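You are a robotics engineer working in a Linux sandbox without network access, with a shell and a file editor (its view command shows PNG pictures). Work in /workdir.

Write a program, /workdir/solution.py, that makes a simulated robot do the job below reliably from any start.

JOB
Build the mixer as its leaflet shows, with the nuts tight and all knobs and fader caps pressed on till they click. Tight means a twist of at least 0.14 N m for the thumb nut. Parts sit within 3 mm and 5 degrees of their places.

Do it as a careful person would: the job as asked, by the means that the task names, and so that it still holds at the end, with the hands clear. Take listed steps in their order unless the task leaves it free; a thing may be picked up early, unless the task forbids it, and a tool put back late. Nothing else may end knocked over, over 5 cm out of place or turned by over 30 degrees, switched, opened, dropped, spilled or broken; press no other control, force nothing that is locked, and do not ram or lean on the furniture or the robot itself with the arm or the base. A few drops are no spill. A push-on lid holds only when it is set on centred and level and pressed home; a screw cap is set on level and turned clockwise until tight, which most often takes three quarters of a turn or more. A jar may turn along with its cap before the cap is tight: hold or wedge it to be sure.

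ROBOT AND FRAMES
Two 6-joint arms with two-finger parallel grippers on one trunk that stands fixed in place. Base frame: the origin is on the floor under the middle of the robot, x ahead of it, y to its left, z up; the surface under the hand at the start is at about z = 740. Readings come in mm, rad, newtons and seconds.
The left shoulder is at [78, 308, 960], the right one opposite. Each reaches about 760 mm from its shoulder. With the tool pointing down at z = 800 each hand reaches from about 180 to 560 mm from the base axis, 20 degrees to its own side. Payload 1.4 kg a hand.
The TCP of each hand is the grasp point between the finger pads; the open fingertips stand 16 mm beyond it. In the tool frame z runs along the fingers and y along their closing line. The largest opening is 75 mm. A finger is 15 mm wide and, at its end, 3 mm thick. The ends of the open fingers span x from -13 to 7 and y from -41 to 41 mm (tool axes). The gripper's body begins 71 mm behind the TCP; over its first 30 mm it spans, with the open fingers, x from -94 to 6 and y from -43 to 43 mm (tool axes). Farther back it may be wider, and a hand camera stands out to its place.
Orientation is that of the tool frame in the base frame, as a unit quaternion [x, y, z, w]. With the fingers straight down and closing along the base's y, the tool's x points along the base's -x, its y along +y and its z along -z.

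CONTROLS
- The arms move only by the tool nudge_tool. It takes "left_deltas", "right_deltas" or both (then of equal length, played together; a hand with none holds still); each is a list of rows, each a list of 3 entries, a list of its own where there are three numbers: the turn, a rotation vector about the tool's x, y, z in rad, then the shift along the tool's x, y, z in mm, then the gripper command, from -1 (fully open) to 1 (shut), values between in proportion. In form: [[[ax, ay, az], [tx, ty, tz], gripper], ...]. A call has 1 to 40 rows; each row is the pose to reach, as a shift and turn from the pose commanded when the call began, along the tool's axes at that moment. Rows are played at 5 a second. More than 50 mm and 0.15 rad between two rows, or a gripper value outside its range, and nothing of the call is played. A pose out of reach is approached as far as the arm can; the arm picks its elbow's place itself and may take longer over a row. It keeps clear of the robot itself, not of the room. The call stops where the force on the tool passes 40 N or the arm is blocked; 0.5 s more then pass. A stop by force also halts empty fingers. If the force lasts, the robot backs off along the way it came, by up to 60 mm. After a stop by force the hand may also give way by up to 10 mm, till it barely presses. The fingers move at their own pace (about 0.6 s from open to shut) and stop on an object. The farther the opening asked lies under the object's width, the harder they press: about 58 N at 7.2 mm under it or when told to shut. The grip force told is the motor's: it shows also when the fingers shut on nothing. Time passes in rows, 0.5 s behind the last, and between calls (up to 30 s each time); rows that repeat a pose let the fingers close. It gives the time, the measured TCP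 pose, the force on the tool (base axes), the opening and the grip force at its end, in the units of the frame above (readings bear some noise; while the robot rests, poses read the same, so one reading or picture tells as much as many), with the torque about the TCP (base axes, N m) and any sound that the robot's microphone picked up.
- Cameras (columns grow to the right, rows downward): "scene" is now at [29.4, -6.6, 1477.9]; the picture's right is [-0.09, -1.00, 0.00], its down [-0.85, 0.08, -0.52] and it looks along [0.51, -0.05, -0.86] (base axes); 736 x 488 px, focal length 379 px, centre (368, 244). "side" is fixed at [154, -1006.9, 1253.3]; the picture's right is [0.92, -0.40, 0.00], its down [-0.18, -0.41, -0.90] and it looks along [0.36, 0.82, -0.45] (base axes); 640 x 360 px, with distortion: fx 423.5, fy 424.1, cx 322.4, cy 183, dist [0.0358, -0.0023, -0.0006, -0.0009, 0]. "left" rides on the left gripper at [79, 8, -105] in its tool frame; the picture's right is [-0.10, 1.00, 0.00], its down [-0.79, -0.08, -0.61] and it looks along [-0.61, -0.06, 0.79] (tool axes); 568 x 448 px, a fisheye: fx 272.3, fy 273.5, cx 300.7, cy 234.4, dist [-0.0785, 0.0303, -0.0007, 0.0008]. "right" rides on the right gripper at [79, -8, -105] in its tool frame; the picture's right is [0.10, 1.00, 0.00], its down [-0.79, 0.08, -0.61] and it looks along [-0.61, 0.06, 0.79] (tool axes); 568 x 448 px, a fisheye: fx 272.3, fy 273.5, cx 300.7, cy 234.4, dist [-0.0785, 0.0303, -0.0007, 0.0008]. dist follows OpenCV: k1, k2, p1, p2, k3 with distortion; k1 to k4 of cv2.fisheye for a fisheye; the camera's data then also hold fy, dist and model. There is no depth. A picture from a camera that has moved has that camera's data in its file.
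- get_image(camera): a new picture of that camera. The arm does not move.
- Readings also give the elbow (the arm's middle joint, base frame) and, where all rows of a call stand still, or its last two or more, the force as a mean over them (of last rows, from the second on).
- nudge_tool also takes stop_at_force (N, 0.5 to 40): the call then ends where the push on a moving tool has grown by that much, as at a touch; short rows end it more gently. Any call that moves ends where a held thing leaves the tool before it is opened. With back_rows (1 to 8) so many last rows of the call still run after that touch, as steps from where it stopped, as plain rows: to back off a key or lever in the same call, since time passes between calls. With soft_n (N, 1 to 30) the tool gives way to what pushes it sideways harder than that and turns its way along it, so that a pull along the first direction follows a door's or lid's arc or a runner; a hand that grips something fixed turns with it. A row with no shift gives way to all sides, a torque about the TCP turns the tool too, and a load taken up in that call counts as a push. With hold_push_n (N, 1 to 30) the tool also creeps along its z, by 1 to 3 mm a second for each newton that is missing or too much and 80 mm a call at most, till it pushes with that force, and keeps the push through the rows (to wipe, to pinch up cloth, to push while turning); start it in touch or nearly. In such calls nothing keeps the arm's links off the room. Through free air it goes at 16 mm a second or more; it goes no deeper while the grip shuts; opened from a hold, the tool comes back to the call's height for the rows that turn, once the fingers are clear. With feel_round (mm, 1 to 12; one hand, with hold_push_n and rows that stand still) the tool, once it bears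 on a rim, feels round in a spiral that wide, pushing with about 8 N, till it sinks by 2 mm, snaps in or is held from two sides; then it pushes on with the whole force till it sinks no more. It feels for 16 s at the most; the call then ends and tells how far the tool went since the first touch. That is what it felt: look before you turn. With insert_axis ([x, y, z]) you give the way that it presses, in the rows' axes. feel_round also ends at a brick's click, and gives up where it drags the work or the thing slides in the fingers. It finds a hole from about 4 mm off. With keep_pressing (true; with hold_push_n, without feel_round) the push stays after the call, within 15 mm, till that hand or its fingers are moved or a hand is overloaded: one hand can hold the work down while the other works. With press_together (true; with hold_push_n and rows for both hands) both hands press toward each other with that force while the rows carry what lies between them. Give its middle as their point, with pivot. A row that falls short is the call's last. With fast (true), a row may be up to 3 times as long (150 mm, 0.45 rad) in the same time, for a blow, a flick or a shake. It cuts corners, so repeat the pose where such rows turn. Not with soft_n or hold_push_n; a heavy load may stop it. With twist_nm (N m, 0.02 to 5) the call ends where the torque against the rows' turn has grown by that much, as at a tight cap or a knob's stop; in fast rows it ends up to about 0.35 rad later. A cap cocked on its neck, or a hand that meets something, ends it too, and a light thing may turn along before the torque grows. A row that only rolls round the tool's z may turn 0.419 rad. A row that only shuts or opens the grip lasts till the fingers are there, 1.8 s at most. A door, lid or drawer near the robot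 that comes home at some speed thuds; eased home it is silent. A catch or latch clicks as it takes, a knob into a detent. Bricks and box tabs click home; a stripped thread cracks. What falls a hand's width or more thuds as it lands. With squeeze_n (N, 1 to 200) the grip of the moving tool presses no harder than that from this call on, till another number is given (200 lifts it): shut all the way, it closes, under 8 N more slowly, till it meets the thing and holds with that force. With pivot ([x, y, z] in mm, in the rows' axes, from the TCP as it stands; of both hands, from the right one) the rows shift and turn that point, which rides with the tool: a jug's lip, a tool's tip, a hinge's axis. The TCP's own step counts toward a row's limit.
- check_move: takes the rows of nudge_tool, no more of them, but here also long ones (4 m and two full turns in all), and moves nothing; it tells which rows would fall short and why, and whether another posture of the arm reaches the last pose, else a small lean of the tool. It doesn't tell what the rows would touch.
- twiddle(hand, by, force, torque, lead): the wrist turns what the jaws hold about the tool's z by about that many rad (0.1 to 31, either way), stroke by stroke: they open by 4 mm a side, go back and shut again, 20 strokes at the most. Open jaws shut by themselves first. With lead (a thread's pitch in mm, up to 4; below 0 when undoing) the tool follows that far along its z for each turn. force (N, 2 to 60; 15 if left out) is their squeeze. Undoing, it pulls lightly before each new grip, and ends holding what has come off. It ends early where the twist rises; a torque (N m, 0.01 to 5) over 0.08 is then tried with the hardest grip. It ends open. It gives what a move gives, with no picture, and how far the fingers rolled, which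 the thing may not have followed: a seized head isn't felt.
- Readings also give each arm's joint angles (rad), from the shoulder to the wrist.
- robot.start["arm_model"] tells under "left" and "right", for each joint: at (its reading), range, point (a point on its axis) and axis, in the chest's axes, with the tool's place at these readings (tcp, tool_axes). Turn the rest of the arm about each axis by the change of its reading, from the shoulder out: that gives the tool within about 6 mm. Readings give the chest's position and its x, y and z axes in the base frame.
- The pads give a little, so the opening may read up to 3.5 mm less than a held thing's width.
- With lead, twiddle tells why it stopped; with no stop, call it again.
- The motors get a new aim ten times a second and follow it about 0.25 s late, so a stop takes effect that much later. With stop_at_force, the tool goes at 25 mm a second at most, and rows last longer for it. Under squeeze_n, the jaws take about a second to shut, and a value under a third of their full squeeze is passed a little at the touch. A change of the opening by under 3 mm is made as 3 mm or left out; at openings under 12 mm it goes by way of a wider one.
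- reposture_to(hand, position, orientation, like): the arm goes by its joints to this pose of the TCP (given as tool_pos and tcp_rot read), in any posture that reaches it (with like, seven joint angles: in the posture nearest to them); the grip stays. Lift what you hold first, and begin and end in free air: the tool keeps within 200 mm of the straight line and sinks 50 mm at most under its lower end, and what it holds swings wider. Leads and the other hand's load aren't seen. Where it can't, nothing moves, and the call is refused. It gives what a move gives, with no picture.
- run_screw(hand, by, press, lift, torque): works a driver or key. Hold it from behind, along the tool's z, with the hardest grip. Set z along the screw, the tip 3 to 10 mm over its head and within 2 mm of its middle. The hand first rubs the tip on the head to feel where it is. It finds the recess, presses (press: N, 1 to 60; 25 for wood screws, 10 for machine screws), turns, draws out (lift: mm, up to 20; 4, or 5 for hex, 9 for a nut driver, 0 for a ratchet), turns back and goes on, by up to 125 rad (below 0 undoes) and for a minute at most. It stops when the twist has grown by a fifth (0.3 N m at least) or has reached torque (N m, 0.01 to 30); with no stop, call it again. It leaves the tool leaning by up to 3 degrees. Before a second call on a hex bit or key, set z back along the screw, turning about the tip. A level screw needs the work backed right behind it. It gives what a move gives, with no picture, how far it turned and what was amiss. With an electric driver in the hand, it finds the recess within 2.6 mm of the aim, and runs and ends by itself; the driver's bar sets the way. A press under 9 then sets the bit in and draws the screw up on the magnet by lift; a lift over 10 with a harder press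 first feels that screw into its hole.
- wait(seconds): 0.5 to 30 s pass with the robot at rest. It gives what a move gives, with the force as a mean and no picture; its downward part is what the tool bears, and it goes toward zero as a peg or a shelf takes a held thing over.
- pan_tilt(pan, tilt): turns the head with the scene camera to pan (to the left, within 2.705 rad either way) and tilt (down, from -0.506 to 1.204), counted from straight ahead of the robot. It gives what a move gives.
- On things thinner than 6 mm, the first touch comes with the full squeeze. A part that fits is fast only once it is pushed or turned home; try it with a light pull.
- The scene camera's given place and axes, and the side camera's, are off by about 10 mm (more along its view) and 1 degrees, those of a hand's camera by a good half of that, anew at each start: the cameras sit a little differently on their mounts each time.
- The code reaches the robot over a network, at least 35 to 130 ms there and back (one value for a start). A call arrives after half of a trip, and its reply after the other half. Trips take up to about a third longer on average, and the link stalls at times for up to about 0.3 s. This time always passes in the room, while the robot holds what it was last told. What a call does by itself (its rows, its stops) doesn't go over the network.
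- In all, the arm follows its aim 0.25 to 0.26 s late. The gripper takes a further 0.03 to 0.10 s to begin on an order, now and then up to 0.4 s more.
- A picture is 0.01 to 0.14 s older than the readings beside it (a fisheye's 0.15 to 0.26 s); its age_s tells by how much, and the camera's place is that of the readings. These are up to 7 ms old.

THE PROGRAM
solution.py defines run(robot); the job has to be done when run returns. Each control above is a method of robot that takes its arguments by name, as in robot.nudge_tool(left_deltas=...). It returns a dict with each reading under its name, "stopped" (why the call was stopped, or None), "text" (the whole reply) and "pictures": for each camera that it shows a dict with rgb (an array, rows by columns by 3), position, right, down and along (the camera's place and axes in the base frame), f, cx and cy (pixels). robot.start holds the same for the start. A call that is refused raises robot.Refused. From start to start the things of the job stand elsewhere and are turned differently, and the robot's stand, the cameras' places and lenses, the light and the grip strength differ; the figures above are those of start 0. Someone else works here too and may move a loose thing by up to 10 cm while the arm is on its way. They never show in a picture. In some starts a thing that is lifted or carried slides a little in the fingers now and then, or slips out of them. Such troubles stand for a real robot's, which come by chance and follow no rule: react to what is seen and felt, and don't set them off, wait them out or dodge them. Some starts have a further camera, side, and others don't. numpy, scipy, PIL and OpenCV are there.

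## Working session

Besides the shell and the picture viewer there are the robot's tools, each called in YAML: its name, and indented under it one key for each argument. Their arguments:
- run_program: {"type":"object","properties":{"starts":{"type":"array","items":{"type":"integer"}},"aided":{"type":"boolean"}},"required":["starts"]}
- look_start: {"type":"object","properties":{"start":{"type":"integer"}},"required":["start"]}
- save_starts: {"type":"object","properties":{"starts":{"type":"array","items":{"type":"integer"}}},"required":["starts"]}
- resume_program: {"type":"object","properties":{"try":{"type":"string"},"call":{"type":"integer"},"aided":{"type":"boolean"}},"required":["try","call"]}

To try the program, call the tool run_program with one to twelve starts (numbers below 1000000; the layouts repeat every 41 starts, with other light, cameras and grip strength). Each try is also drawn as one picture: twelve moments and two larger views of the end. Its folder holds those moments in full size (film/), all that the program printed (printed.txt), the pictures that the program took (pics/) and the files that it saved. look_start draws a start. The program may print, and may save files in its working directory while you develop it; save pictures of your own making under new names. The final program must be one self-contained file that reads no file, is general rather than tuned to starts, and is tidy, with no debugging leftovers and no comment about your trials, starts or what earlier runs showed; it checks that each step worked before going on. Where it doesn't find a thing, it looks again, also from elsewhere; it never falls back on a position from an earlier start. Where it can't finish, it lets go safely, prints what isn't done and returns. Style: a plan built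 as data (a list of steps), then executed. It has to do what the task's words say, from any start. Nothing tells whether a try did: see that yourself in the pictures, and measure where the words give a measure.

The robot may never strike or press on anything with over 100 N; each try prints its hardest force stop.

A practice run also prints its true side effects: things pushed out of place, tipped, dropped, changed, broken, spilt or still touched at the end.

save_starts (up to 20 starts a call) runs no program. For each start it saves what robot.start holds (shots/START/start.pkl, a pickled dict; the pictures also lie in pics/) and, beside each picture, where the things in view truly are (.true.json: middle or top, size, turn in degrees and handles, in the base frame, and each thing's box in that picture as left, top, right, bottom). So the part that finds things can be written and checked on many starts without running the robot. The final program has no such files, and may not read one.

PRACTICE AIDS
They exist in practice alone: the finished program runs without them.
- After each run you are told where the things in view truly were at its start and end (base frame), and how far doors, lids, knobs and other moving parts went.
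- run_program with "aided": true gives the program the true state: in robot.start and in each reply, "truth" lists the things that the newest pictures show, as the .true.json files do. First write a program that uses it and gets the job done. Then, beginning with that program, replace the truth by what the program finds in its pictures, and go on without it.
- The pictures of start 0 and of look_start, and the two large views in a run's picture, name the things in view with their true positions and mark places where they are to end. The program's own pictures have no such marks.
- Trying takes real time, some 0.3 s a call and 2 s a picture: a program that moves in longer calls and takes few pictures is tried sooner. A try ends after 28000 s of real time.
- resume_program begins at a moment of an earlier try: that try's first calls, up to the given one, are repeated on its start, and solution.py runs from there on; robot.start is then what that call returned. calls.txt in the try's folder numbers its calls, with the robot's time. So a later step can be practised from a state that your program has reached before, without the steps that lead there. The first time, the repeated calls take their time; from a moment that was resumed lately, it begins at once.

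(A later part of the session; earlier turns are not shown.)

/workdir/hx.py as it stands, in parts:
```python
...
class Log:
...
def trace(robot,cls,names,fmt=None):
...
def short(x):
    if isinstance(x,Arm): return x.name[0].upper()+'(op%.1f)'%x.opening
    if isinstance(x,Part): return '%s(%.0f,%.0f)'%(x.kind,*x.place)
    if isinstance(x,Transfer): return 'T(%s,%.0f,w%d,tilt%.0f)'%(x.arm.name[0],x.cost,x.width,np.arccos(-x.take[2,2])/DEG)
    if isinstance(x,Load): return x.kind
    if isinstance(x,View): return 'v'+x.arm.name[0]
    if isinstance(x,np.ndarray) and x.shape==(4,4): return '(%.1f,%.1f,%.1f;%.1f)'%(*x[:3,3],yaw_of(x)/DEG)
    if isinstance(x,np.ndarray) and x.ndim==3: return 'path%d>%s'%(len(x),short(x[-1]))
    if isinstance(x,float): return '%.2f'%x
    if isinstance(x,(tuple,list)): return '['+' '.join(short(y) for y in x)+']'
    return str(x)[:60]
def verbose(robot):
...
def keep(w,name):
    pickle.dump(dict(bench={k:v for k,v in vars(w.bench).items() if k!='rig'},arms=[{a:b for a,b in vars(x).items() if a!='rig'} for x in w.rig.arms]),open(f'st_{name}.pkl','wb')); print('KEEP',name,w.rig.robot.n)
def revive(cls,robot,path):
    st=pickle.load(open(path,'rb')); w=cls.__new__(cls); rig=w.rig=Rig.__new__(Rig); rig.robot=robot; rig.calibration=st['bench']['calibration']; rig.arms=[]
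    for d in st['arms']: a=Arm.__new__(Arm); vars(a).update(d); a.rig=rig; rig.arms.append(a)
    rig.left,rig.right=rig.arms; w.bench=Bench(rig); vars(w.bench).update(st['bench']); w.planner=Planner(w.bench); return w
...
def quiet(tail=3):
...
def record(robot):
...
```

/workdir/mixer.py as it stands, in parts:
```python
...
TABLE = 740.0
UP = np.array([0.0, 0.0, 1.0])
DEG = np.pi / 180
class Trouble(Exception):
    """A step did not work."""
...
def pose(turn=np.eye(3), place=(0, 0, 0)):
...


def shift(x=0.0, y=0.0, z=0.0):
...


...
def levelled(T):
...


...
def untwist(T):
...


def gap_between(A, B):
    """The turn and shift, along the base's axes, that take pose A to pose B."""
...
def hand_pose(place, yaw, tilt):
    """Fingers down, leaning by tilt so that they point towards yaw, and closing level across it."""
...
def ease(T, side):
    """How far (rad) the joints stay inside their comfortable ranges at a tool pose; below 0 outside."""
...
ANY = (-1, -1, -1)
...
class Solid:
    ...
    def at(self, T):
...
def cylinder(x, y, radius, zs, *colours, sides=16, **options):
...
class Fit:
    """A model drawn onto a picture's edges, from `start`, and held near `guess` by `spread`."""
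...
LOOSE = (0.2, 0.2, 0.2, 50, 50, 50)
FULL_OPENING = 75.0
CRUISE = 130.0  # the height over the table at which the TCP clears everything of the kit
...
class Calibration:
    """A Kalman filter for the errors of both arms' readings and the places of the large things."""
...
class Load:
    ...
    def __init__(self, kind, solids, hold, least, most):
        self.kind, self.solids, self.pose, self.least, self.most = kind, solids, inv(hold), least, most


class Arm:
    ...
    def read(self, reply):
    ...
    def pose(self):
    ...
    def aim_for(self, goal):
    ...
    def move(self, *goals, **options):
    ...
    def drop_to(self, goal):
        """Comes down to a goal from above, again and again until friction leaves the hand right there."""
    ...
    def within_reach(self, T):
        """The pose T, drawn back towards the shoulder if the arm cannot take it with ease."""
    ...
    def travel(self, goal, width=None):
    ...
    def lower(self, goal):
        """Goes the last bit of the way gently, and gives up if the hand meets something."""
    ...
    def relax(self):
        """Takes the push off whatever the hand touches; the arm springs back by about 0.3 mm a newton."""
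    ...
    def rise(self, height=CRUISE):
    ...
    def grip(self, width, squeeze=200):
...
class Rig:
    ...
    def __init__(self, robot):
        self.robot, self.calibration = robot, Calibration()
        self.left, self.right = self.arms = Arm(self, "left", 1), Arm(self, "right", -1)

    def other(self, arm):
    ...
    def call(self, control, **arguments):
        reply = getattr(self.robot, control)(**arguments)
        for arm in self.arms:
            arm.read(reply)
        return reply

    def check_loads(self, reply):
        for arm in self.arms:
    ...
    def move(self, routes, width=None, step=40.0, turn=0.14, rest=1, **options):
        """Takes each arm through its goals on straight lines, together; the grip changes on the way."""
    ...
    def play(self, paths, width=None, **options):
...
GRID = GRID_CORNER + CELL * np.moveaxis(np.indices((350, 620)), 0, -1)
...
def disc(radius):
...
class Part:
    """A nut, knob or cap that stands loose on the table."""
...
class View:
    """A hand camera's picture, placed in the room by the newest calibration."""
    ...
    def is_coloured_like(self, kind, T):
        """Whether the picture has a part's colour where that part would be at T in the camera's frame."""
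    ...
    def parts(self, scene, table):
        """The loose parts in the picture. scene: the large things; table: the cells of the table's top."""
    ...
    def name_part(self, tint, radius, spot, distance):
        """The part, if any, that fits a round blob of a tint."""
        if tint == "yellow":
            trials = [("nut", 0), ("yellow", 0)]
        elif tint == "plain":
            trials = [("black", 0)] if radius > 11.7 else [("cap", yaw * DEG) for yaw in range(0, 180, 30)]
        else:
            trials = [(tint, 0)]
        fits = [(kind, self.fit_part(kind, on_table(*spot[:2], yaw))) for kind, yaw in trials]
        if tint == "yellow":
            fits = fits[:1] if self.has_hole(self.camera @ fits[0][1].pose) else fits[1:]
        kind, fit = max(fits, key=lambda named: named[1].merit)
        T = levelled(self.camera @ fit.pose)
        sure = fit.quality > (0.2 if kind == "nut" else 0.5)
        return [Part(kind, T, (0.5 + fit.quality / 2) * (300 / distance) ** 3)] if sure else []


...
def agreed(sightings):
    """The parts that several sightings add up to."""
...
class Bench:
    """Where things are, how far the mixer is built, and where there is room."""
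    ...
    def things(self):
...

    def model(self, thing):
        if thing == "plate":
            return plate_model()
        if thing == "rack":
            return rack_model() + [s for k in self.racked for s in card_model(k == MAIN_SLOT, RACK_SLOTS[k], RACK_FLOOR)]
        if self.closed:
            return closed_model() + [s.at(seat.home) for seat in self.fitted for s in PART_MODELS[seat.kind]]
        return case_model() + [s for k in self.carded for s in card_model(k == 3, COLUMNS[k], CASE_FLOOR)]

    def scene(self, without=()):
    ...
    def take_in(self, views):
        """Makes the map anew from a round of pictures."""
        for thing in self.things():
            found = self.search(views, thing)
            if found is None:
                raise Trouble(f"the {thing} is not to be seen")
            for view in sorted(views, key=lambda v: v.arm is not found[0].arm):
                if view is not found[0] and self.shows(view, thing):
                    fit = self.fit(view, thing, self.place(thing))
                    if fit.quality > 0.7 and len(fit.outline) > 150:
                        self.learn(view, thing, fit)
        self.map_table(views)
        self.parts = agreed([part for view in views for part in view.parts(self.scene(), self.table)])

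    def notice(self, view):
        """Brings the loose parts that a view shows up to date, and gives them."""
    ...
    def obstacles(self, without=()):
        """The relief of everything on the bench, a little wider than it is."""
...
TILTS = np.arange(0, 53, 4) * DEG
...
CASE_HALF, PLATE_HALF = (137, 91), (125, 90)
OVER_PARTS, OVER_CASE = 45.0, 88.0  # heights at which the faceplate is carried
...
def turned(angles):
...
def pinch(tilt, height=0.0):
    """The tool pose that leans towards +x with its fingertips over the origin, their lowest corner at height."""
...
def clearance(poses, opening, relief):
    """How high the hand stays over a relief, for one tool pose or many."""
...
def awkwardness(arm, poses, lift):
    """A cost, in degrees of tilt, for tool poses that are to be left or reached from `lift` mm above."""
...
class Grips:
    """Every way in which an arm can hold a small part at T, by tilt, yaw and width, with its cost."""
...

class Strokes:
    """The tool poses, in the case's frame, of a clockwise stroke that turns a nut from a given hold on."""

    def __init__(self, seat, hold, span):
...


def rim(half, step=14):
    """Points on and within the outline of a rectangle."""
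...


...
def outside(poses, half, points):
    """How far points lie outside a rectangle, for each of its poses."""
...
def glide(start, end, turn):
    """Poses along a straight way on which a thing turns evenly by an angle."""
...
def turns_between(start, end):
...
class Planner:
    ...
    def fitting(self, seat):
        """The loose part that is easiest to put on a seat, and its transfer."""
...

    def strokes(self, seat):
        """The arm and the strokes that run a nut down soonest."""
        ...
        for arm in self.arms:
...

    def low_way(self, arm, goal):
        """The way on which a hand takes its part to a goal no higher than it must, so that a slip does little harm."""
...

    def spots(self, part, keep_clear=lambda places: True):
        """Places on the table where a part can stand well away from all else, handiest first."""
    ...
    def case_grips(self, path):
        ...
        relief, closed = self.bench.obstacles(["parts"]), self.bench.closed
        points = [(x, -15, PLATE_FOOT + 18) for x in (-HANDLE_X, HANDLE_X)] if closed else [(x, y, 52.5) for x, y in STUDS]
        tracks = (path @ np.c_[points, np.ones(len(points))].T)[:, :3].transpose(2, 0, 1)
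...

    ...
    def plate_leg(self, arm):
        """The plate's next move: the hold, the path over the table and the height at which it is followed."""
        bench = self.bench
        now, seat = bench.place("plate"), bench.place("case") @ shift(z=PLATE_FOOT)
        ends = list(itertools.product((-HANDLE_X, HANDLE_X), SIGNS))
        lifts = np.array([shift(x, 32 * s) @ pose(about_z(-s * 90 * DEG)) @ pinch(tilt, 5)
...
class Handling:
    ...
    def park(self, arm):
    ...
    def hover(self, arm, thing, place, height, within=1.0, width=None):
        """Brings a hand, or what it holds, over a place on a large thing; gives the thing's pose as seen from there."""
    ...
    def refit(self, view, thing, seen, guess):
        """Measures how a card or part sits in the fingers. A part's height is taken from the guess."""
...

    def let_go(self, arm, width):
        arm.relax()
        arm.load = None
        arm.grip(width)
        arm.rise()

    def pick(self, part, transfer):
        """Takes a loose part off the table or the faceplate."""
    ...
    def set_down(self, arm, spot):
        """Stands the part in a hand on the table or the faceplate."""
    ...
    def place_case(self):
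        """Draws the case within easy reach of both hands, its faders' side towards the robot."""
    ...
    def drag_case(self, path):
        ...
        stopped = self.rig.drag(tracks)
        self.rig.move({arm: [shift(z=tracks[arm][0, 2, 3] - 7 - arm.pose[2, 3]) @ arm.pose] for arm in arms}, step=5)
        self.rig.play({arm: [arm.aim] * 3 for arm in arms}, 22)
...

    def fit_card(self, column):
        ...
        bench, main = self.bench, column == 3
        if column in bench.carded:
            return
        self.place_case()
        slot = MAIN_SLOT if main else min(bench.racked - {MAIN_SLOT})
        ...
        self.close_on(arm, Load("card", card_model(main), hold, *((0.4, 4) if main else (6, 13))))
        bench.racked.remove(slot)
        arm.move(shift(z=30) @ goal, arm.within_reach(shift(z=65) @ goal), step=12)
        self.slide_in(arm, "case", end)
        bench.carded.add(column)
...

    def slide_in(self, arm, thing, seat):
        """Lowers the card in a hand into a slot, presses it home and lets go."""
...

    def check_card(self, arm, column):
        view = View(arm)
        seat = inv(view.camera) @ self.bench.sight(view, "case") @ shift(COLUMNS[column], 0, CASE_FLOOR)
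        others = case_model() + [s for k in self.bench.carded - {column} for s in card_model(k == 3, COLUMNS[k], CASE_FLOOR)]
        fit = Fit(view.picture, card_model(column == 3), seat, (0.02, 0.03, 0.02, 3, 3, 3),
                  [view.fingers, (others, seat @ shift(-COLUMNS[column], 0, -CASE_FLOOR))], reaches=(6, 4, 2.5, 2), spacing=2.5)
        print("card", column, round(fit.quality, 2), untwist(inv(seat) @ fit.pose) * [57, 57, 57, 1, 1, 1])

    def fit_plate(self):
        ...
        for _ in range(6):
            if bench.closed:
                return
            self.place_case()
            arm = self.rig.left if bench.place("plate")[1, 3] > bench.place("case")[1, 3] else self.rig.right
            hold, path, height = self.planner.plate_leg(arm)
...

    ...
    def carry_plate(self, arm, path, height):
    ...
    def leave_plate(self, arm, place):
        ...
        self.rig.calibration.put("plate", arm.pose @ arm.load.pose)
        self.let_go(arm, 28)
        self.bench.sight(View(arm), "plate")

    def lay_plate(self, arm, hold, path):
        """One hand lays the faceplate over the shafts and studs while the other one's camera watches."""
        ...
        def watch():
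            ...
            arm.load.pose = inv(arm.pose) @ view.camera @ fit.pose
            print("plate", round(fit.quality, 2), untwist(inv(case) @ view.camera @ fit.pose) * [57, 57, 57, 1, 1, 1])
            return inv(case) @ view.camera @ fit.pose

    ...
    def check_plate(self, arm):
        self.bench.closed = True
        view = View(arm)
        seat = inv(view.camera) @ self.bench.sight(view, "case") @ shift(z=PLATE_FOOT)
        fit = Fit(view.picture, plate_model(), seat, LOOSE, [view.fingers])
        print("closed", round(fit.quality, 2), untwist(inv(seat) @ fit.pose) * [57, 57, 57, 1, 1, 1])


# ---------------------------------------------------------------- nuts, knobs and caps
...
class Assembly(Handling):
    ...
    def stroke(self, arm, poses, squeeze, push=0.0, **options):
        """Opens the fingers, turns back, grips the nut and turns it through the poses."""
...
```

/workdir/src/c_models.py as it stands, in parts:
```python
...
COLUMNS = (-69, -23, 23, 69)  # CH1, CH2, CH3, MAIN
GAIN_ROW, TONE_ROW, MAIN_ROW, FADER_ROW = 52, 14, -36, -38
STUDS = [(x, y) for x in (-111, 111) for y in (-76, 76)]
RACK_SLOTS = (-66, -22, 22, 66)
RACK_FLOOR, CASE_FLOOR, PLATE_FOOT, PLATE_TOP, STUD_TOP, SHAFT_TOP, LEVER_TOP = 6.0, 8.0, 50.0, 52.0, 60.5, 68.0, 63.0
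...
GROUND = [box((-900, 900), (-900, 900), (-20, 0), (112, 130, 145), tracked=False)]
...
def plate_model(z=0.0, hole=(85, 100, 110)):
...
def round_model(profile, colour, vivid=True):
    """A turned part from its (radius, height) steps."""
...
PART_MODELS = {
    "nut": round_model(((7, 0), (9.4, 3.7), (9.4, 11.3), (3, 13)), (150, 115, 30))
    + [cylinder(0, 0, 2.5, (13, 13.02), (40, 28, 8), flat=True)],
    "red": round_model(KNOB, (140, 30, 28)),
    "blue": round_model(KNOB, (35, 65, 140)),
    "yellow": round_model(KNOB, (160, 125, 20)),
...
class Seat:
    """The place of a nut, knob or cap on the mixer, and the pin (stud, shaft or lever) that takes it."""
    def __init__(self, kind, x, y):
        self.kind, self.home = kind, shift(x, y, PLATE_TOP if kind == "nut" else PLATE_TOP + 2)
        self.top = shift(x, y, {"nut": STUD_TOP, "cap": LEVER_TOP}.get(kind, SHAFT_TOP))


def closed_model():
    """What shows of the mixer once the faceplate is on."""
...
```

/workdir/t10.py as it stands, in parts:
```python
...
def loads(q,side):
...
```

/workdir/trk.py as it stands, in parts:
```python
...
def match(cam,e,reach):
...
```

```bash
cd /workdir; python3 - <<'E'
def sub(p,a,b,n=1):
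    s=open(p).read(); assert s.count(a)>=1,(p,a); open(p,'w').write(s.replace(a,b))
sub('src/c_models.py','''    "nut": round_model(((7, 0), (9.4, 3.7), (9.4, 11.3), (3, 13)), (150, 115, 30))
    + [cylinder(0, 0, 2.5, (13, 13.02), (40, 28, 8), flat=True)],
''','''    "nut": [cylinder(0, 0, 6.5, (0, 4.4), ANY), cylinder(0, 0, 9.6, (4.4, 13), ANY, sides=20),
            cylinder(0, 0, 3.1, (13, 13.02), ANY, flat=True)],
''')
sub('src/e_views.py','fit.quality > (0.2 if kind == "nut" else 0.5)','fit.quality > (0.3 if kind == "nut" else 0.5)')
sub('src/d_rig.py','''        self.robot, self.calibration = robot, Calibration()
''','''        self.robot, self.calibration, self.clicks = robot, Calibration(), 0
''')
sub('src/d_rig.py','''            arm.read(reply)
        return reply
''','''            arm.read(reply)
        self.clicks += any(sound in str(reply.get("heard")) for sound in ("snap", "click"))
        return reply
''')
sub('src/g_planning.py','[(x, y, 52.5) for x, y in STUDS]','[(x, y, PLATE_FOOT + 2.7) for x, y in STUDS]')
s=open('src/g_planning.py').read(); a=s.index('class Strokes'); b=s.index('def rim(')
open('src/g_planning.py','w').write(s[:a]+s[b:])
s=open('src/g_planning.py').read(); a=s.index('    def strokes('); b=s.index('    def low_way(')
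open('src/g_planning.py','w').write(s[:a]+'''    def stroke(self, seat):
        """The arm, the hold and the angle of the clockwise stroke that runs a nut down soonest."""
        home, relief, options = self.bench.place("case") @ seat.home, self.bench.obstacles(), []
        relief[norm(GRID - home[:2, 3], axis=-1) < 16] = PLATE_TOP
        for arm in self.arms:
            grips = Grips(arm, "nut", home, relief, 30)
            for tilt, holds, room in zip(TILTS, grips.holds, grips.room()):
                options.append((min(room.max(), 4) - 2 * tilt, arm, holds[room.argmax(), 0], room.max()))
        _, arm, hold, angle = max(options, key=lambda option: option[0] + 9 * (option[3] > 0.5))
        if angle < 0.5:
            raise Trouble("there is no room to turn the nut")
        return arm, hold, angle

'''+s[b:])
p='src/h_work.py'
sub(p,'''        print("card", column, round(fit.quality, 2), untwist(inv(seat) @ fit.pose) * [57, 57, 57, 1, 1, 1])
''','''        if fit.quality < 0.45 or norm(untwist(inv(seat) @ fit.pose)[3:]) > 4:
            raise Trouble("the card does not sit in its slot")
''')
sub(p,'''            print("plate", round(fit.quality, 2), untwist(inv(case) @ view.camera @ fit.pose) * [57, 57, 57, 1, 1, 1])
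''','')
sub(p,'''        fit = Fit(view.picture, plate_model(), seat, LOOSE, [view.fingers])
        print("closed", round(fit.quality, 2), untwist(inv(seat) @ fit.pose) * [57, 57, 57, 1, 1, 1])
''','''        fit = Fit(view.picture, plate_model(), seat, LOOSE, [view.fingers])
        if fit.quality < 0.6 or norm(untwist(inv(seat) @ fit.pose)[3:]) > 3:
            raise Trouble("the faceplate does not lie flat on the case")
''')
sub(p,'''        if column in bench.carded:
            return
''','''        if column in bench.carded:
            return self.check_card(self.rig.left, column)
''')
sub(p,'''    def check_card(self, arm, column):
        view = View(arm)
        seat = inv(view.camera) @ self.bench.sight(view, "case") @ shift(COLUMNS[column], 0, CASE_FLOOR)
''','''    def look_at_case(self, arm):
        """A view of the case from over it, and the case's pose in that camera's frame."""
        case = self.bench.place("case")
        if outside(case, CASE_HALF, arm.pose[:2, 3])[0] > 10:
            self.park(self.rig.other(arm))
            arm.travel(arm.within_reach(case @ hand_pose((-20 * arm.side, -20, 150), (90 - 30 * arm.side) * DEG, 8 * DEG)))
        view = View(arm)
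        return view, inv(view.camera) @ self.bench.sight(view, "case")

    def check_card(self, arm, column):
        view, case = self.look_at_case(arm)
        seat = case @ shift(COLUMNS[column], 0, CASE_FLOOR)
''')
sub(p,'''                  [view.fingers, (others, seat @ shift(-COLUMNS[column], 0, -CASE_FLOOR))], reaches=(6, 4, 2.5, 2), spacing=2.5)''','''                  [view.fingers, (others, case)], reaches=(6, 4, 2.5, 2), spacing=2.5)''')
sub(p,'''        self.bench.closed = True
        view = View(arm)
        seat = inv(view.camera) @ self.bench.sight(view, "case") @ shift(z=PLATE_FOOT)
''','''        view, case = self.look_at_case(arm)
        seat = case @ shift(z=PLATE_FOOT)
''')
sub(p,'''                self.let_go(arm, 28)
                return self.check_plate(watcher)
''','''                self.let_go(arm, 28)
                bench.closed = True
                return
''')
sub(p,'''            if bench.closed:
                return
            self.place_case()
''','''            if bench.closed:
                return self.check_plate(self.rig.left if arm is None else self.rig.other(arm))
            self.place_case()
''')
sub(p,'''        bench = self.bench
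        for _ in range(6):
            if bench.closed:''','''        bench, arm = self.bench, None
        for _ in range(7):
            if bench.closed:''')
E
cat > src/i_parts.py <<'E'
# ---------------------------------------------------------------- nuts, knobs and caps

HANDOVER = shift(0, -68, PLATE_TOP)  # a free spot on the faceplate that both hands reach
# Where a part is tried on its pin, ahead and aside of where the camera puts the pin, likeliest first.
SEARCH = sorted(((1.25 * (i + j % 2 / 2), 1.1 * j) for i in range(-3, 4) for j in range(-2, 3)),
                key=lambda offset: np.hypot(offset[0], 1.4 * offset[1]))[:19]
TIGHTENING = (0.22, 0.3)  # N m, at the nut's first stop and at the one that confirms it


class Assembly(Handling):
    """Puts the small parts on the closed mixer."""

    def fetch(self, seat):
        """Takes a part in a grip that suits its seat, by way of the hand-over spot if need be; gives the arm."""
        self.place_case()
        for _ in range(3):
            part, transfer = self.planner.fitting(seat)
            if np.isfinite(transfer.cost):
                self.pick(part, transfer)
                return transfer.arm
            spot = self.bench.place("case") @ HANDOVER
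            options = [(part, self.planner.transfer(part, spot)) for part in self.bench.parts if part.kind == seat.kind]
            part, transfer = min(options, key=lambda option: option[1].cost)
            if not np.isfinite(transfer.cost):
                break
            self.pick(part, transfer)
            self.set_down(transfer.arm, spot)
        raise Trouble(f"the {seat.kind} part is out of reach")

    def touch(self, arm, goal):
        """Lowers a hand through a goal until it bears lightly on something; gives its height over the goal."""
        arm.drop_to(shift(z=4) @ goal)
        for depth in (7, 13):
            arm.move(shift(z=-depth) @ goal, step=2.1, rest=2)
            height = gap_between(goal, arm.pose)[5]
            if height > 2.5 - depth:
                break
        return height

    def held_on_case(self, arm, case):
        """A new view, the case's pose in it, and the pose of the hand's load in the case's frame."""
        view = View(arm)
        seen = view.camera @ self.bench.fit(view, "case", case, 8).pose
        return view, seen, inv(seen) @ view.tool @ arm.load.pose

    def thread(self, arm, seat):
        """Slips the part in a hand over its pin; gives the case's pose.

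        A first touch beside the hole tells how high the part sits in the fingers, which the camera alone cannot.
        """
        case, pin = self.hover(arm, "case", seat.top, 12, 2.0), seat.top[:3, 3]
        self.touch(arm, case @ seat.top @ inv(arm.load.pose) @ shift(y=4.5))
        view, seen, part = self.held_on_case(arm, case)
        if abs(part[2, 3] - pin[2]) > 7:
            raise Trouble(f"the {seat.kind} part does not meet its pin")
        sight = part[:3, 3] + 8 * UP - (inv(seen) @ view.camera)[:3, 3]
        self.refit(view, "case", seen, inv(view.tool) @ seen @ shift(*sight * (pin[2] - part[2, 3]) / sight[2]) @ part)
        goal = case @ seat.top @ inv(arm.load.pose)
        blocked, across = gap_between(goal, arm.pose)[5], goal[:3, 1]
        for ahead, aside in SEARCH:
            if self.touch(arm, shift(*(ahead * np.cross(across, UP) + aside * across)) @ goal) < blocked - 0.8:
                off = self.held_on_case(arm, case)[2][:3, 3] - pin
                if off[2] < (-1.3 if seat.kind == "nut" else -4) and norm(off[:2]) < 3.5:
                    return case
        raise Trouble(f"the {seat.kind} part does not go over its pin")

    def height_on_pin(self, view, case, seat):
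        """How far over its seat a picture shows a part, or None. case: the case's pose in the camera's frame."""
        home = case @ seat.home
        others = [view.fingers, (self.bench.model("case", without=seat) + GROUND, case)]
        fits = [Fit(view.picture, PART_MODELS[seat.kind], home, (0.005, 0.005, 0.02, 0.5, 0.5, 8), others, home @ shift(z=z),
                    (4, 3, 2, 2), 2.0) for z in (0, 3, 6)]
        fit = max(fits, key=lambda fit: fit.quality)
        return (inv(home) @ fit.pose)[2, 3] if fit.quality > 0.45 and view.is_coloured_like(seat.kind, fit.pose) else None

    def leave_on_pin(self, arm, seat):
        """Lets go of a part that is on its pin, and looks whether it has stayed there."""
        self.let_go(arm, arm.opening + 13, 85)
        self.bench.fitted.append(seat)
        if self.height_on_pin(*self.look_at_case(arm), seat) is None:
            if all(self.height_on_pin(*self.look_at_case(other, anew=True), seat) is None for other in self.rig.arms):
                self.bench.fitted.remove(seat)
                raise Trouble(f"the {seat.kind} part has not stayed on its pin")

    def press(self, arm, goal, clicks):
        """Presses down beyond a goal, harder and harder, until the count of clicks has grown."""
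        for depth in range(8, 52, 4):
            if self.rig.clicks > clicks or arm.force[2] > 33 or gap_between(goal, arm.pose)[5] < -7:
                break
            if arm.move(shift(z=-depth) @ goal, step=2.1, rest=2)["stopped"]:
                break
        return self.rig.clicks > clicks

    def fit_knob(self, seat):
        """Puts a knob or a fader cap on its pin and presses it on until it clicks."""
        if seat not in self.bench.fitted:
            arm = self.fetch(seat)
            clicks = self.rig.clicks
            case = self.thread(arm, seat)
            seat.fast = self.press(arm, case @ seat.home @ inv(arm.load.pose), clicks)
            self.leave_on_pin(arm, seat)
        if not seat.fast:
            top = seat.home @ shift(z=max(solid.corners[:, 2].max() for solid in PART_MODELS[seat.kind]))
            arm, hold = self.planner.poke(top)
            self.park(self.rig.other(arm))
            goal = self.hover(arm, "case", top @ hold, 16, 1.0, 0) @ top @ hold
            seat.fast = self.press(arm, goal, self.rig.clicks)
            self.let_go(arm, 0)
        if not seat.fast:
            raise Trouble(f"the {seat.kind} part does not click")

    def fit_nut(self, seat):
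        """Starts a thumb nut on its stud, runs it down and tightens it."""
        if seat not in self.bench.fitted:
            arm = self.fetch(seat)
            home = self.thread(arm, seat) @ seat.home
            poses = home @ shift(z=-2) @ turned(np.arange(0, -2.5, -0.13)) @ inv(home) @ arm.pose @ shift(z=0)
            relief = self.bench.obstacles()
            relief[norm(GRID - home[:2, 3], axis=-1) < 16] = PLATE_TOP
            free = (ease(poses, arm.side) > 0) & (clearance(poses, arm.opening + 13, relief) > 0)
            arm.move(*shift(z=-4) @ poses[:max(np.logical_and.accumulate(free).sum(), 1)], twist_nm=0.3)
            self.leave_on_pin(arm, seat)
        self.screw_down(seat)

    def screw_down(self, seat):
        """Turns a nut stroke by stroke until the twist has risen twice running, and looks whether it is down."""
        arm, hold, angle = self.planner.stroke(seat)
        holds = seat.home @ shift(z=1.5) @ turned(np.linspace(0, -angle, int(angle / 0.135) + 2)) @ hold
        self.park(self.rig.other(arm))
        case = self.hover(arm, "case", holds[0], 22, 1.5, 32)
        arm.lower(case @ holds[0])
        stops = 0
        for _ in range(int(20 * np.pi / angle)):
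            aims = [arm.aim_for(T) for T in case @ holds]
            reached = int(np.argmin([norm(gap_between(arm.aim, aim)[:3]) for aim in aims]))
            back = [arm.aim] * 2 + aims[reached::-1] + aims[:1]
            self.rig.play({arm: back + aims[:1] * 2}, [32] * len(back) + [0] * 2, squeeze_n=200)
            if not 14 < arm.opening < 22:
                raise Trouble("the fingers missed the nut")
            reply = self.rig.play({arm: aims + aims[-1:]}, twist_nm=TIGHTENING[stops])
            stops = stops + 1 if "torque grew" in (reply["stopped"] or "") else 0
            if stops == len(TIGHTENING):
                break
        self.let_go(arm, 32, 85)
        height = self.height_on_pin(*self.look_at_case(arm), seat)
        seat.fast = stops == len(TIGHTENING) and height is not None and height < 2.5
        if not seat.fast:
            raise Trouble("the nut is not tight")

    def inspect(self):
        """Looks the finished mixer over with both hands and takes them out of the way."""
        unseen = list(self.bench.fitted)
        for arm in self.rig.arms:
            view, case = self.look_at_case(arm, anew=True)
            heights = {seat: self.height_on_pin(view, case, seat) for seat in unseen}
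            unseen = [seat for seat, height in heights.items() if height is None or height > 3.5]
            self.park(arm)
        if unseen:
            raise Trouble("not seen in place: " + ", ".join(seat.kind for seat in unseen))

    def free_hands(self):
        """Puts down whatever the hands hold and parks them."""
        for arm in self.rig.arms:
            if arm.load:
                self.put_back(arm)
            elif arm.pose[2, 3] < TABLE + CRUISE - 15:
                self.let_go(arm, max(arm.width, min(arm.opening + 13, FULL_OPENING)))
        for arm in self.rig.arms:
            self.park(arm)

    def put_back(self, arm):
        bench, load = self.bench, arm.load
        arm.relax()
        if load.kind == "card":
            self.slide_in(arm, "rack", shift(RACK_SLOTS[load.origin], 0, RACK_FLOOR))
            bench.racked.add(load.origin)
        elif load.kind == "plate":
            now, place = levelled(arm.pose @ load.pose), bench.place("plate")
            height = OVER_CASE if now[2, 3] > TABLE + 8 else 0.0
            now[2, 3] = TABLE
            paths = [glide(now, place, turn) for turn in turns_between(now, place)]
            self.carry_plate(arm, max(paths, key=lambda path: min(ease(path @ inv(load.pose), arm.side).min(), 0)), height)
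            self.leave_plate(arm, place)
        else:
            arm.rise(95)
            self.set_down(arm, self.planner.spot_for(arm))
E
cat > src/j_plan.py <<'E'


# ---------------------------------------------------------------- the plan

ATTEMPTS = 5
CHANNELS = COLUMNS[:3]


def make_plan():
    """The leaflet's steps: what each is called, the method that does it and that method's arguments."""
    return [
        ("case in front of the robot", Assembly.place_case),
        *[(f"card of channel {k + 1}", Assembly.fit_card, k) for k in range(3)],
        ("main card", Assembly.fit_card, 3),
        ("faceplate", Assembly.fit_plate),
        *[(f"thumb nut {k + 1}", Assembly.fit_nut, Seat("nut", x, y)) for k, (x, y) in enumerate(STUDS)],
        *[(f"red gain knob {k + 1}", Assembly.fit_knob, Seat("red", x, GAIN_ROW)) for k, x in enumerate(CHANNELS)],
        *[(f"blue tone knob {k + 1}", Assembly.fit_knob, Seat("blue", x, TONE_ROW)) for k, x in enumerate(CHANNELS)],
        ("black main knob", Assembly.fit_knob, Seat("black", COLUMNS[3], MAIN_ROW)),
        ("yellow knob", Assembly.fit_knob, Seat("yellow", COLUMNS[3], GAIN_ROW)),
        *[(f"fader cap {k + 1}", Assembly.fit_knob, Seat("cap", x, FADER_ROW)) for k, x in enumerate(CHANNELS)],
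        ("last look", Assembly.inspect),
    ]


def carry_out(work, title, action, *arguments):
    """Does one step; after a setback it frees the hands, looks round again and has another go."""
    for attempt in range(ATTEMPTS):
        try:
            if attempt or work.bench.table is None:
                work.free_hands()
                work.bench.survey()
            action(work, *arguments)
            return True
        except (Trouble, ValueError, work.rig.robot.Refused) as trouble:
            print(f"{title}: {trouble}")
    return False


def run(robot):
    work, plan = Assembly(robot), make_plan()
    for done, step in enumerate(plan):
        if not carry_out(work, *step):
            try:
                work.free_hands()
            except (Trouble, ValueError, robot.Refused) as trouble:
                print(f"while letting go: {trouble}")
            print("Not done:", ", ".join(title for title, *_ in plan[done:]))
            return
    print("The mixer is built.")
E
python3 - <<'E'
def sub(p,a,b,n=1):
    s=open(p).read(); assert s.count(a)>=1,(p,a); open(p,'w').write(s.replace(a,b))
sub('src/i_parts.py',' @ arm.pose @ shift(z=0)',' @ arm.pose')
sub('src/c_models.py','''        self.top = shift(x, y, {"nut": STUD_TOP, "cap": LEVER_TOP}.get(kind, SHAFT_TOP))''','''        self.top = shift(x, y, {"nut": STUD_TOP, "cap": LEVER_TOP}.get(kind, SHAFT_TOP))
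        self.fast = False''')
p='src/h_work.py'
sub(p,'''    def let_go(self, arm, width):
        arm.relax()
        arm.load = None
        arm.grip(width)
        arm.rise()
''','''    def let_go(self, arm, width, height=CRUISE):
        arm.relax()
        arm.load = None
        arm.grip(width)
        arm.rise(height)
''')
sub(p,'''    def look_at_case(self, arm):''','''    def look_at_case(self, arm, anew=False):''')
sub(p,'''        if outside(case, CASE_HALF, arm.pose[:2, 3])[0] > 10:''','''        if anew or outside(case, CASE_HALF, arm.pose[:2, 3])[0] > 25:''')
sub(p,'''        bench.racked.remove(slot)
''','''        bench.racked.remove(slot)
        arm.load.origin = slot
''')
sub('src/d_rig.py','''inv(hold), least, most
''','''inv(hold), least, most
        self.origin = None  # of a card: its slot in the rack
''')
sub('src/f_bench.py','''    def model(self, thing):''','''    def model(self, thing, without=None):''')
sub('src/f_bench.py','''            return closed_model() + [s.at(seat.home) for seat in self.fitted for s in PART_MODELS[seat.kind]]''','''            return closed_model() + [s.at(seat.home) for seat in self.fitted if seat is not without for s in PART_MODELS[seat.kind]]''')
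sub('src/f_bench.py','''        """Makes the map anew from a round of pictures."""
''','''        """Makes the map anew from a round of pictures."""
        riding = [(part.kind, inv(self.place("case")) @ part.pose) for part in self.parts if part.pose[2, 3] > TABLE + 30]
''')
sub('src/f_bench.py','''        self.parts = agreed([part for view in views for part in view.parts(self.scene(), self.table)])
''','''        self.parts = agreed([part for view in views for part in view.parts(self.scene(), self.table)])
        self.parts += [Part(kind, self.place("case") @ T) for kind, T in riding]
''')
sub('src/g_planning.py','''    def low_way(self''','''    def poke(self, top):
        """The arm and the pose of shut fingers that press most squarely on a place on the mixer."""
        holds = turned(np.arange(0, 360, 15) * DEG) @ np.array([pinch(tilt) for tilt in TILTS])[:, None]
        costs = np.array([awkwardness(arm, self.bench.place("case") @ top @ holds, 30) + TILTS[:, None] / DEG for arm in self.arms])
        arm, tilt, yaw = np.unravel_index(costs.argmin(), costs.shape)
        return self.arms[arm], holds[tilt, yaw]

    def spot_for(self, arm):
        """A free place on the table where a hand can stand the part that it holds."""
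        held, relief = arm.pose @ arm.load.pose, self.bench.obstacles()
        for spot in self.spots(Part(arm.load.kind, held)):
            places = spot @ turned(np.arange(0, 360, 15) * DEG)
            poses = places @ inv(arm.load.pose)
            costs = awkwardness(arm, poses, 25) + np.where(clearance(shift(z=4) @ poses, arm.opening + 14, relief) > 0, 0, np.inf)
            if np.isfinite(costs.min()):
                return places[costs.argmin()]
        raise Trouble(f"there is no room to put the {arm.load.kind} part down")

    def low_way(self''')
E
sh mk.sh
python3 - <<'E'
s=open('/workdir/hx.py').read()
s=s.replace("    if isinstance(x,Load): return x.kind\n","    if isinstance(x,Load): return x.kind\n    if isinstance(x,Seat): return '%s@%d,%d'%(x.kind,*x.home[:2,3])\n")
s=s.replace("rig.robot=robot; rig.calibration=st['bench']","rig.robot=robot; rig.clicks=0; rig.calibration=st['bench']")
s+='''
def harness(robot):
    robot=Log(robot); verbose(robot); record(robot)
    trace(robot,Handling,'hover pick set_down drag_case slide_in check_card take_plate lay_plate leave_plate check_plate'.split())
    trace(robot,Assembly,'touch thread press height_on_pin screw_down free_hands put_back'.split())
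    oh=Assembly.held_on_case
    def held(self,arm,case):
        r=oh(self,arm,case); print('    held',r[2][:3,3].round(1)); return r
    Assembly.held_on_case=held
    os_=Bench.survey
    def survey(self):
        os_(self); print('SURVEY #%d'%robot.n,*[k+short(self.place(k)) for k in self.things()],*[short(p) for p in self.parts])
    Bench.survey=survey
    oc=M.carry_out; cnt=[0]
    def carry_out(work,title,*a):
        print('STEP',title,'#%d t%.0f'%(robot.n,robot.last.get('time',0) or [r for r in [0]][0])); keep(work,str(robot.n)); return oc(work,title,*a)
    M.carry_out=carry_out
    return robot
def go_on(robot,path,title):
    w=revive(Assembly,robot,path)
    for x in w.rig.arms: x.read(robot.start)
    plan=make_plan(); k=[p[0] for p in plan].index(title)
    for step in plan[k:]:
        if not M.carry_out(w,*step): print('GAVE UP',step[0]); w.free_hands(); break
    else: print('built')
'''
s=s.replace("; print('KEEP',name,w.rig.robot.n)","")
open('/workdir/hx.py','w').write(s)
E
cat > solution.py <<'E'
import sys; sys.path.insert(0,'/workdir')
from hx import *
def run(robot):
  with quiet(1):
    robot=harness(robot)
    w=revive(Assembly,robot,'/workdir/runs/024_start17/st_tight.pkl'); b=w.bench; L,R=w.rig.arms; a=R
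    for x in w.rig.arms: x.read(robot.start)
    b.low=cv2.morphologyEx(b.low.astype(np.uint8),cv2.MORPH_CLOSE,disc(10))>0
    b.fitted=[Seat('nut',111,-76)]; a.aim=a.reading; a.load=None; a.grip(32); a.rise()
    for step in make_plan()[6:]:
        if step[0]!='thumb nut 3' and not M.carry_out(w,*step): break
E
python3 -c "
import mixer; print(mixer.SEARCH)"
```

```text
[(0.0, 0.0), (-1.25, 0.0), (1.25, 0.0), (-0.625, -1.1), (-0.625, 1.1), (0.625, -1.1), (0.625, 1.1), (-1.875, -1.1), (-1.875, 1.1), (1.875, -1.1), (1.875, 1.1), (-2.5, 0.0), (2.5, 0.0), (0.0, -2.2), (0.0, 2.2), (-1.25, -2.2), (-1.25, 2.2), (1.25, -2.2), (1.25, 2.2)]
```

resume_program:
  try: "024_start17"
  call: 400
  aided: true

```text
start 17: the program ran to its end; ended at 2104 s after 694 calls; force stops 0; side effects: none; picture: runs/029_start17/film.png
truly, at the start (base frame, mm): mixer case middle [559.0, 60.0, 770.0], turned -91.0 degrees; channel card middle [546.0, 378.0, 776.0], turned -92.0 degrees; channel card middle [542.0, 246.0, 776.0], turned -92.0 degrees; channel card middle [544.0, 334.0, 776.0], turned -92.0 degrees; main card middle [543.0, 290.0, 776.0], turned -92.0 degrees; faceplate middle [632.0, -354.0, 758.0], turned -172.0 degrees; thumb nut middle [389.0, 369.0, 746.0], turned -126.0 degrees; thumb nut middle [570.0, 433.0, 746.0], turned -171.0 degrees; thumb nut middle [417.0, -314.0, 746.0], turned 88.0 degrees; thumb nut middle [460.0, -378.0, 746.0], turned 3.0 degrees; red knob middle [627.0, 451.0, 749.0], turned -26.0 degrees; red knob middle [423.0, 148.0, 749.0], turned 76.0 degrees; red knob middle [421.0, -84.0, 749.0], turned 105.0 degrees; blue knob middle [425.0, 84.0, 749.0], turned 39.0 degrees; blue knob middle [645.0, -167.0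, 749.0], turned -52.0 degrees; blue knob middle [384.0, -98.0, 749.0], turned -172.0 degrees
truly, at the end (base frame, mm): mixer case middle [465.0, 6.0, 770.0], turned -85.0 degrees; channel card middle [458.0, 75.0, 778.0], turned -85.0 degrees; channel card middle [467.0, -17.0, 778.0], turned -85.0 degrees; channel card middle [463.0, 29.0, 778.0], turned -85.0 degrees; main card middle [471.0, -63.0, 778.0], turned -85.0 degrees; faceplate middle [465.0, 7.0, 808.0], turned -85.0 degrees; thumb nut middle [379.0, 110.0, 799.0], turned 144.0 degrees; thumb nut middle [530.0, 124.0, 799.0], turned 142.0 degrees; thumb nut middle [400.0, -111.0, 799.0], turned 169.0 degrees; thumb nut middle [551.0, -97.0, 799.0], turned 68.0 degrees; red knob middle [519.0, -12.0, 803.0], turned -80.0 degrees; red knob middle [510.0, 79.0, 803.0], turned -159.0 degrees; red knob middle [515.0, 34.0, 803.0], turned 66.0 degrees; blue knob middle [472.0, 76.0, 803.0], turned 105.0 degrees; blue knob middle [481.0, -15.0, 803.0], turned -31.0 degrees; blue knob middle [477.0, 31.0, 803.0], turned -167.0 degrees
fader cap 3: the cap part is out of reach
```

```bash
cd /workdir; cat > sm.py <<'E'
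import sys,re,glob
# compact summary of a run's out.txt
for f in sorted(glob.glob(f'runs/{sys.argv[1]}*/out.txt')):
    print('==',f); line=''
    for l in open(f):
        l=l.rstrip()
        if l.startswith('STEP'): print(line[:400]); line=l[5:]+':'; continue
        if l.startswith('    see') and 'REJ' not in l: continue
        if l.startswith('    held'): line+=' h'+re.sub(r'\s+',' ',l[9:]).replace('[ ','['); continue
        m=re.match(r'\[(\d+)-(\d+)\] (\w+) (.*)',l)
        if m:
            n,rest=m[3],m[4]
            if 'RAISED' in rest: continue
            if n=='touch': line+=' %.1f'%float(rest.split('->')[1])
            elif n=='height_on_pin': line+=' H'+rest.split('->')[1].strip()
            elif n=='pick': line+=' pick '+rest.replace(' ->','').strip()
            elif n=='press': line+=' press%d%s'%(int(m[2])-int(m[1]),rest.split('->')[1].strip()[:1])
            elif n in('hover','thread','check_card','check_plate'): pass
            else: line+=' %s[%s]'%(n,m[2])
        elif 'torque grew' in l: line+=' tw'
        elif 'heard: snap' in l and 'stopped' not in l: line+=' snap'
        elif l.startswith('SURVEY'): line+=' SURVEY%s(%d parts)'%(l.split()[1],len(re.findall(r'(?:nut|red|blue|yellow|black|cap)\(',l)))
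        else: print(line[:400]); print('  !!',l.strip()[:170]); line='   '
    print(line[:400])
E
python3 sm.py 029
```

```text
== runs/029_start17/out.txt

thumb nut 1 #2 t650: pick nut(371,373) T(l,-7,w19,tilt0) -2.2 h[-114.4 -71.8 60.1] -1.7 -1.6 -1.7 -1.6 -1.8 -3.4 h[-111.2 -76.3 58.1] H7.81 tw tw H0.11 screw_down[72]
thumb nut 2 #72 t0: pick nut(554,436) T(l,2,w19,tilt12) -3.0 h[-116.8 77.5 59.5] -2.5 -2.3 -2.3 -4.4 h[-111. 75.4 58.5] H5.58 tw tw H0.23 screw_down[142]
thumb nut 4 #142 t0: pick nut(441,-375) T(r,10,w19,tilt16) -2.5 h[107.2 73.7 61. ] -2.9 -3.0 -3.1 -2.8 -3.0 -2.6 -2.8 -6.1 h[111. 75.7 58.3] H5.83 tw tw H0.31 screw_down[250]
red gain knob 1 #250 t0: pick red(370,280) T(l,6,w17,tilt0) -1.4 h[-70.6 48.3 67.9] -11.7 h[-68.4 52.1 56.1] snap press2T H0.67
red gain knob 2 #277 t0: pick red(372,-185) T(r,24,w17,tilt24) -1.8 h[-26.9 50.5 67.9] -1.6 -1.9 -1.8 -12.6 h[-22.7 51.8 55.7] snap press3T H-1.19
red gain knob 3 #312 t0: pick red(612,455) T(l,24,w17,tilt24) -6.2 h[20.6 55.8 64.2] -1.9 -2.2 -2.0 -12.7 h[22.6 52.4 55.7] snap press3T H-1.24
blue tone knob 1 #352 t0: pick blue(399,324) T(l,0,w17,tilt0) -1.9 h[-74.2 16.4 67.5] -1.5 -1.6 -1.6 -12.4 h[-69.9 13.5 55.7] snap press3T H-0.53
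blue tone knob 2 #390 t0: pick blue(461,-189) T(r,16,w17,tilt16) -0.5 h[-27.8 12.6 68.8] -1.2 -1.8 -1.7 -11.7 h[-22.8 14.1 56.3] snap press2T H0.11
blue tone knob 3 #427 t0: pick blue(629,-164) T(r,28,w17,tilt28) -3.3 h[16.8 13.3 66.8] -2.4 -2.2 -2.3 -2.2 -2.3 -2.5 -2.2 -13.1 h[22.8 13.2 55.6] snap press1T H-0.64
black main knob #472 t0: pick black(422,-234) T(r,0,w28,tilt0) -1.7 h[67.3 -37.2 67.5] -1.6 -12.3 h[69.9 -36.4 55.7] snap press3T H-0.56
yellow knob #503 t0: pick yellow(371,218) T(l,30,w17,tilt28) -2.4 h[67.7 56.3 67.1] -1.2 -1.6 -1.5 -12.4 h[68.9 52.2 55.5] snap press2T H-0.04
fader cap 1 #535 t0: pick cap(369,-263) T(r,17,w13,tilt12) -1.7 h[-72.2 -36.8 62.2] -1.7 -9.7 h[-68.4 -37.2 54.8] snap press4T H-0.66
fader cap 2 #569 t0: pick cap(368,-381) T(r,9,w13,tilt4) -0.0 h[-26.7 -37.9 62.5] -7.8 h[-23.2 -38.4 54.4] snap press1T H0.87
fader cap 3 #602 t0:
  !! fader cap 3: the cap part is out of reach
    free_hands[606] SURVEY#628(1 parts)
  !! fader cap 3: the cap part is out of reach
    free_hands[628]
  !! see rack l #650 q0.94 431 REJECTED jump [0. 0.] res [1.3 0.4 0.7] [  -0.5    0.5 -179.9]
    SURVEY#650(1 parts)
  !! fader cap 3: the cap part is out of reach
    free_hands[650]
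  !! see rack l #672 q0.96 409 REJECTED jump [0. 0.] res [ 0.2 -0.2 -0.4] [   0.     0.1 -180. ]
    SURVEY#672(1 parts)
  !! fader cap 3: the cap part is out of reach
    free_hands[672]
  !! see rack l #694 q0.95 381 REJECTED jump [0. 0.] res [1.  0.6 0.4] [  -0.4    0.2 -180. ]
    SURVEY#694(1 parts)
  !! fader cap 3: the cap part is out of reach
   
```

View /workdir/runs/029_start17/film.png

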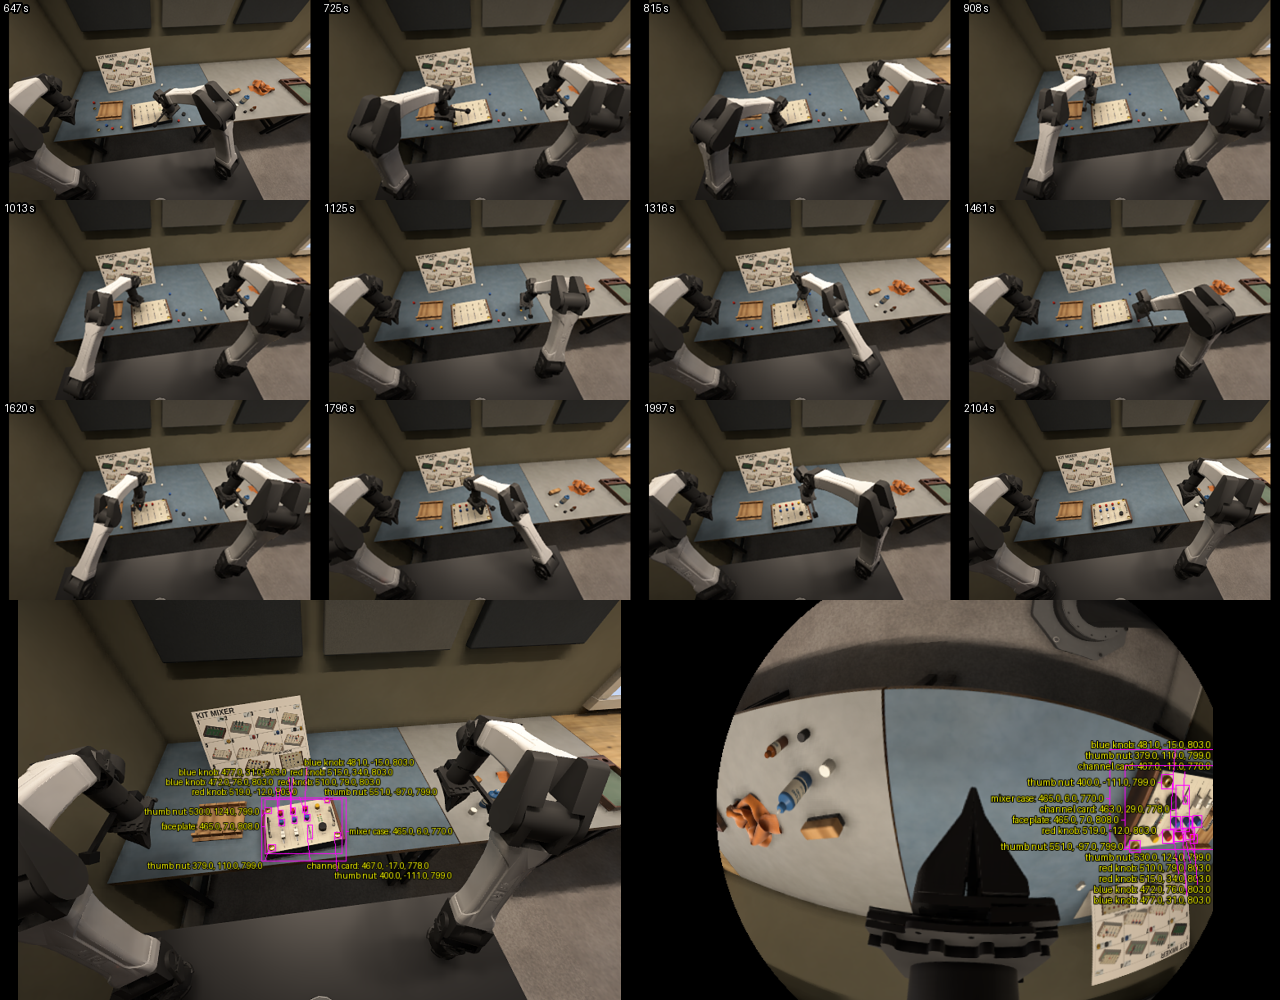

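```bash
cd /workdir; grep SURVEY runs/029*/out.txt | cut -c1-200; python3 - <<'E'
import pickle
s=pickle.load(open('shots/17/start.pkl','rb'))
for j in s['arm_model']['right']['joints'] if isinstance(s['arm_model']['right'],dict) else s['arm_model']['right']: print(j)
E
grep -h "out of reach" runs/0*/log.jsonl | python3 -c "
import sys,json
for l in list(sys.stdin)[:6]:
    e=json.loads(l); r=e['r']; print(e['n'],r['extra'],r.get('left_joint angles'),r.get('right_joint angles'))"
```

```text
SURVEY #628 case(447.9,8.8,740.0;-84.5) rack(525.5,314.2,740.0;-91.5) cap(744,-113)
SURVEY #650 case(447.8,8.6,740.0;-84.5) rack(525.5,313.6,740.0;88.5) cap(743,-111)
SURVEY #672 case(447.6,8.5,740.0;-84.5) rack(525.3,313.6,740.0;-91.6) cap(742,-113)
SURVEY #694 case(447.4,8.5,740.0;-84.6) rack(525.5,313.9,740.0;88.5) cap(745,-112)
85 ["left hand out of reach, approached as far as the arm can: row 7 (row 7: the arm can't take that pose from this posture; short by 30.0 mm and 0.0 rad)"] [0.66, 1.244, 0.0, 0.295, 1.122, 1.854, 0.689] [-0.492, 0.204, 0.0, 1.726, 1.302, 1.58, -0.518]
88 ["left hand out of reach, approached as far as the arm can: row 1 (row 1: the arm can't take that pose from this posture; short by 12.0 mm and 0.017 rad)", 'stops so far: 1, the hardest at 40 N', 'stopped in row 2 (left hand): the force on the tool passed its limit at 40 N (the readings are from after the stop); the commanded pose is now the measured one'] [0.665, 1.25, 0.0, 0.449, 0.983, 1.885, 0.688] [-0.492, 0.204, 0.0, 1.726, 1.302, 1.58, -0.518]
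89 ['left hand out of reach, approached as far as the arm can: row 1 (row 1: the arm is stretched; short by 25.0 mm and 0.017 rad)', 'stops so far: 2, the hardest at 44 N', 'stopped in row 2 (left hand): the force on the tool passed its limit at 44 N (the readings are from after the stop); the commanded pose is now the measured one'] [0.672, 1.271, 0.0, 0.45, 0.979, 1.913, 0.693] [-0.49, 0.204, 0.0, 1.726, 1.302, 1.58, -0.518]
90 ['left hand out of reach, approached as far as the arm can: row 1 (row 1: the arm is stretched; short by 25.0 mm and 0.017 rad)', 'stops so far: 3, the hardest at 44 N', 'stopped in row 2 (left hand): the force on the tool passed its limit at 44 N (the readings are from after the stop); the commanded pose is now the measured one'] [0.686, 1.272, 0.0, 0.468, 0.969, 1.951, 0.695] [-0.49, 0.204, 0.0, 1.726, 1.302, 1.58, -0.518]
91 ['left hand out of reach, approached as far as the arm can: row 1 (row 1: the arm is stretched; short by 27.0 mm and 0.035 rad)', 'stops so far: 4, the hardest at 44 N', 'stopped in row 2 (left hand): the force on the tool passed its limit at 40 N (the readings are from after the stop); the commanded pose is now the measured one'] [0.698, 1.29, 0.0, 0.45, 0.965, 1.997, 0.696] [-0.49, 0.204, 0.0, 1.726, 1.302, 1.58, -0.518]
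93 ['left hand out of reach, approached as far as the arm can: row 1 (row 1: the arm is stretched; short by 31.0 mm and 0.07 rad)', 'stops so far: 5, the hardest at 54 N', 'stopped in row 1 (left hand): the force on the tool passed its limit at 54 N (the readings are from after the stop); the commanded pose is now the measured one'] [0.716, 1.293, 0.0, 0.45, 0.937, 2.066, 0.686] [-0.49, 0.204, 0.0, 1.726, 1.302, 1.58, -0.518]Traceback (most recent call last):
  File "<stdin>", line 3, in <module>
KeyError: 'joints'
```

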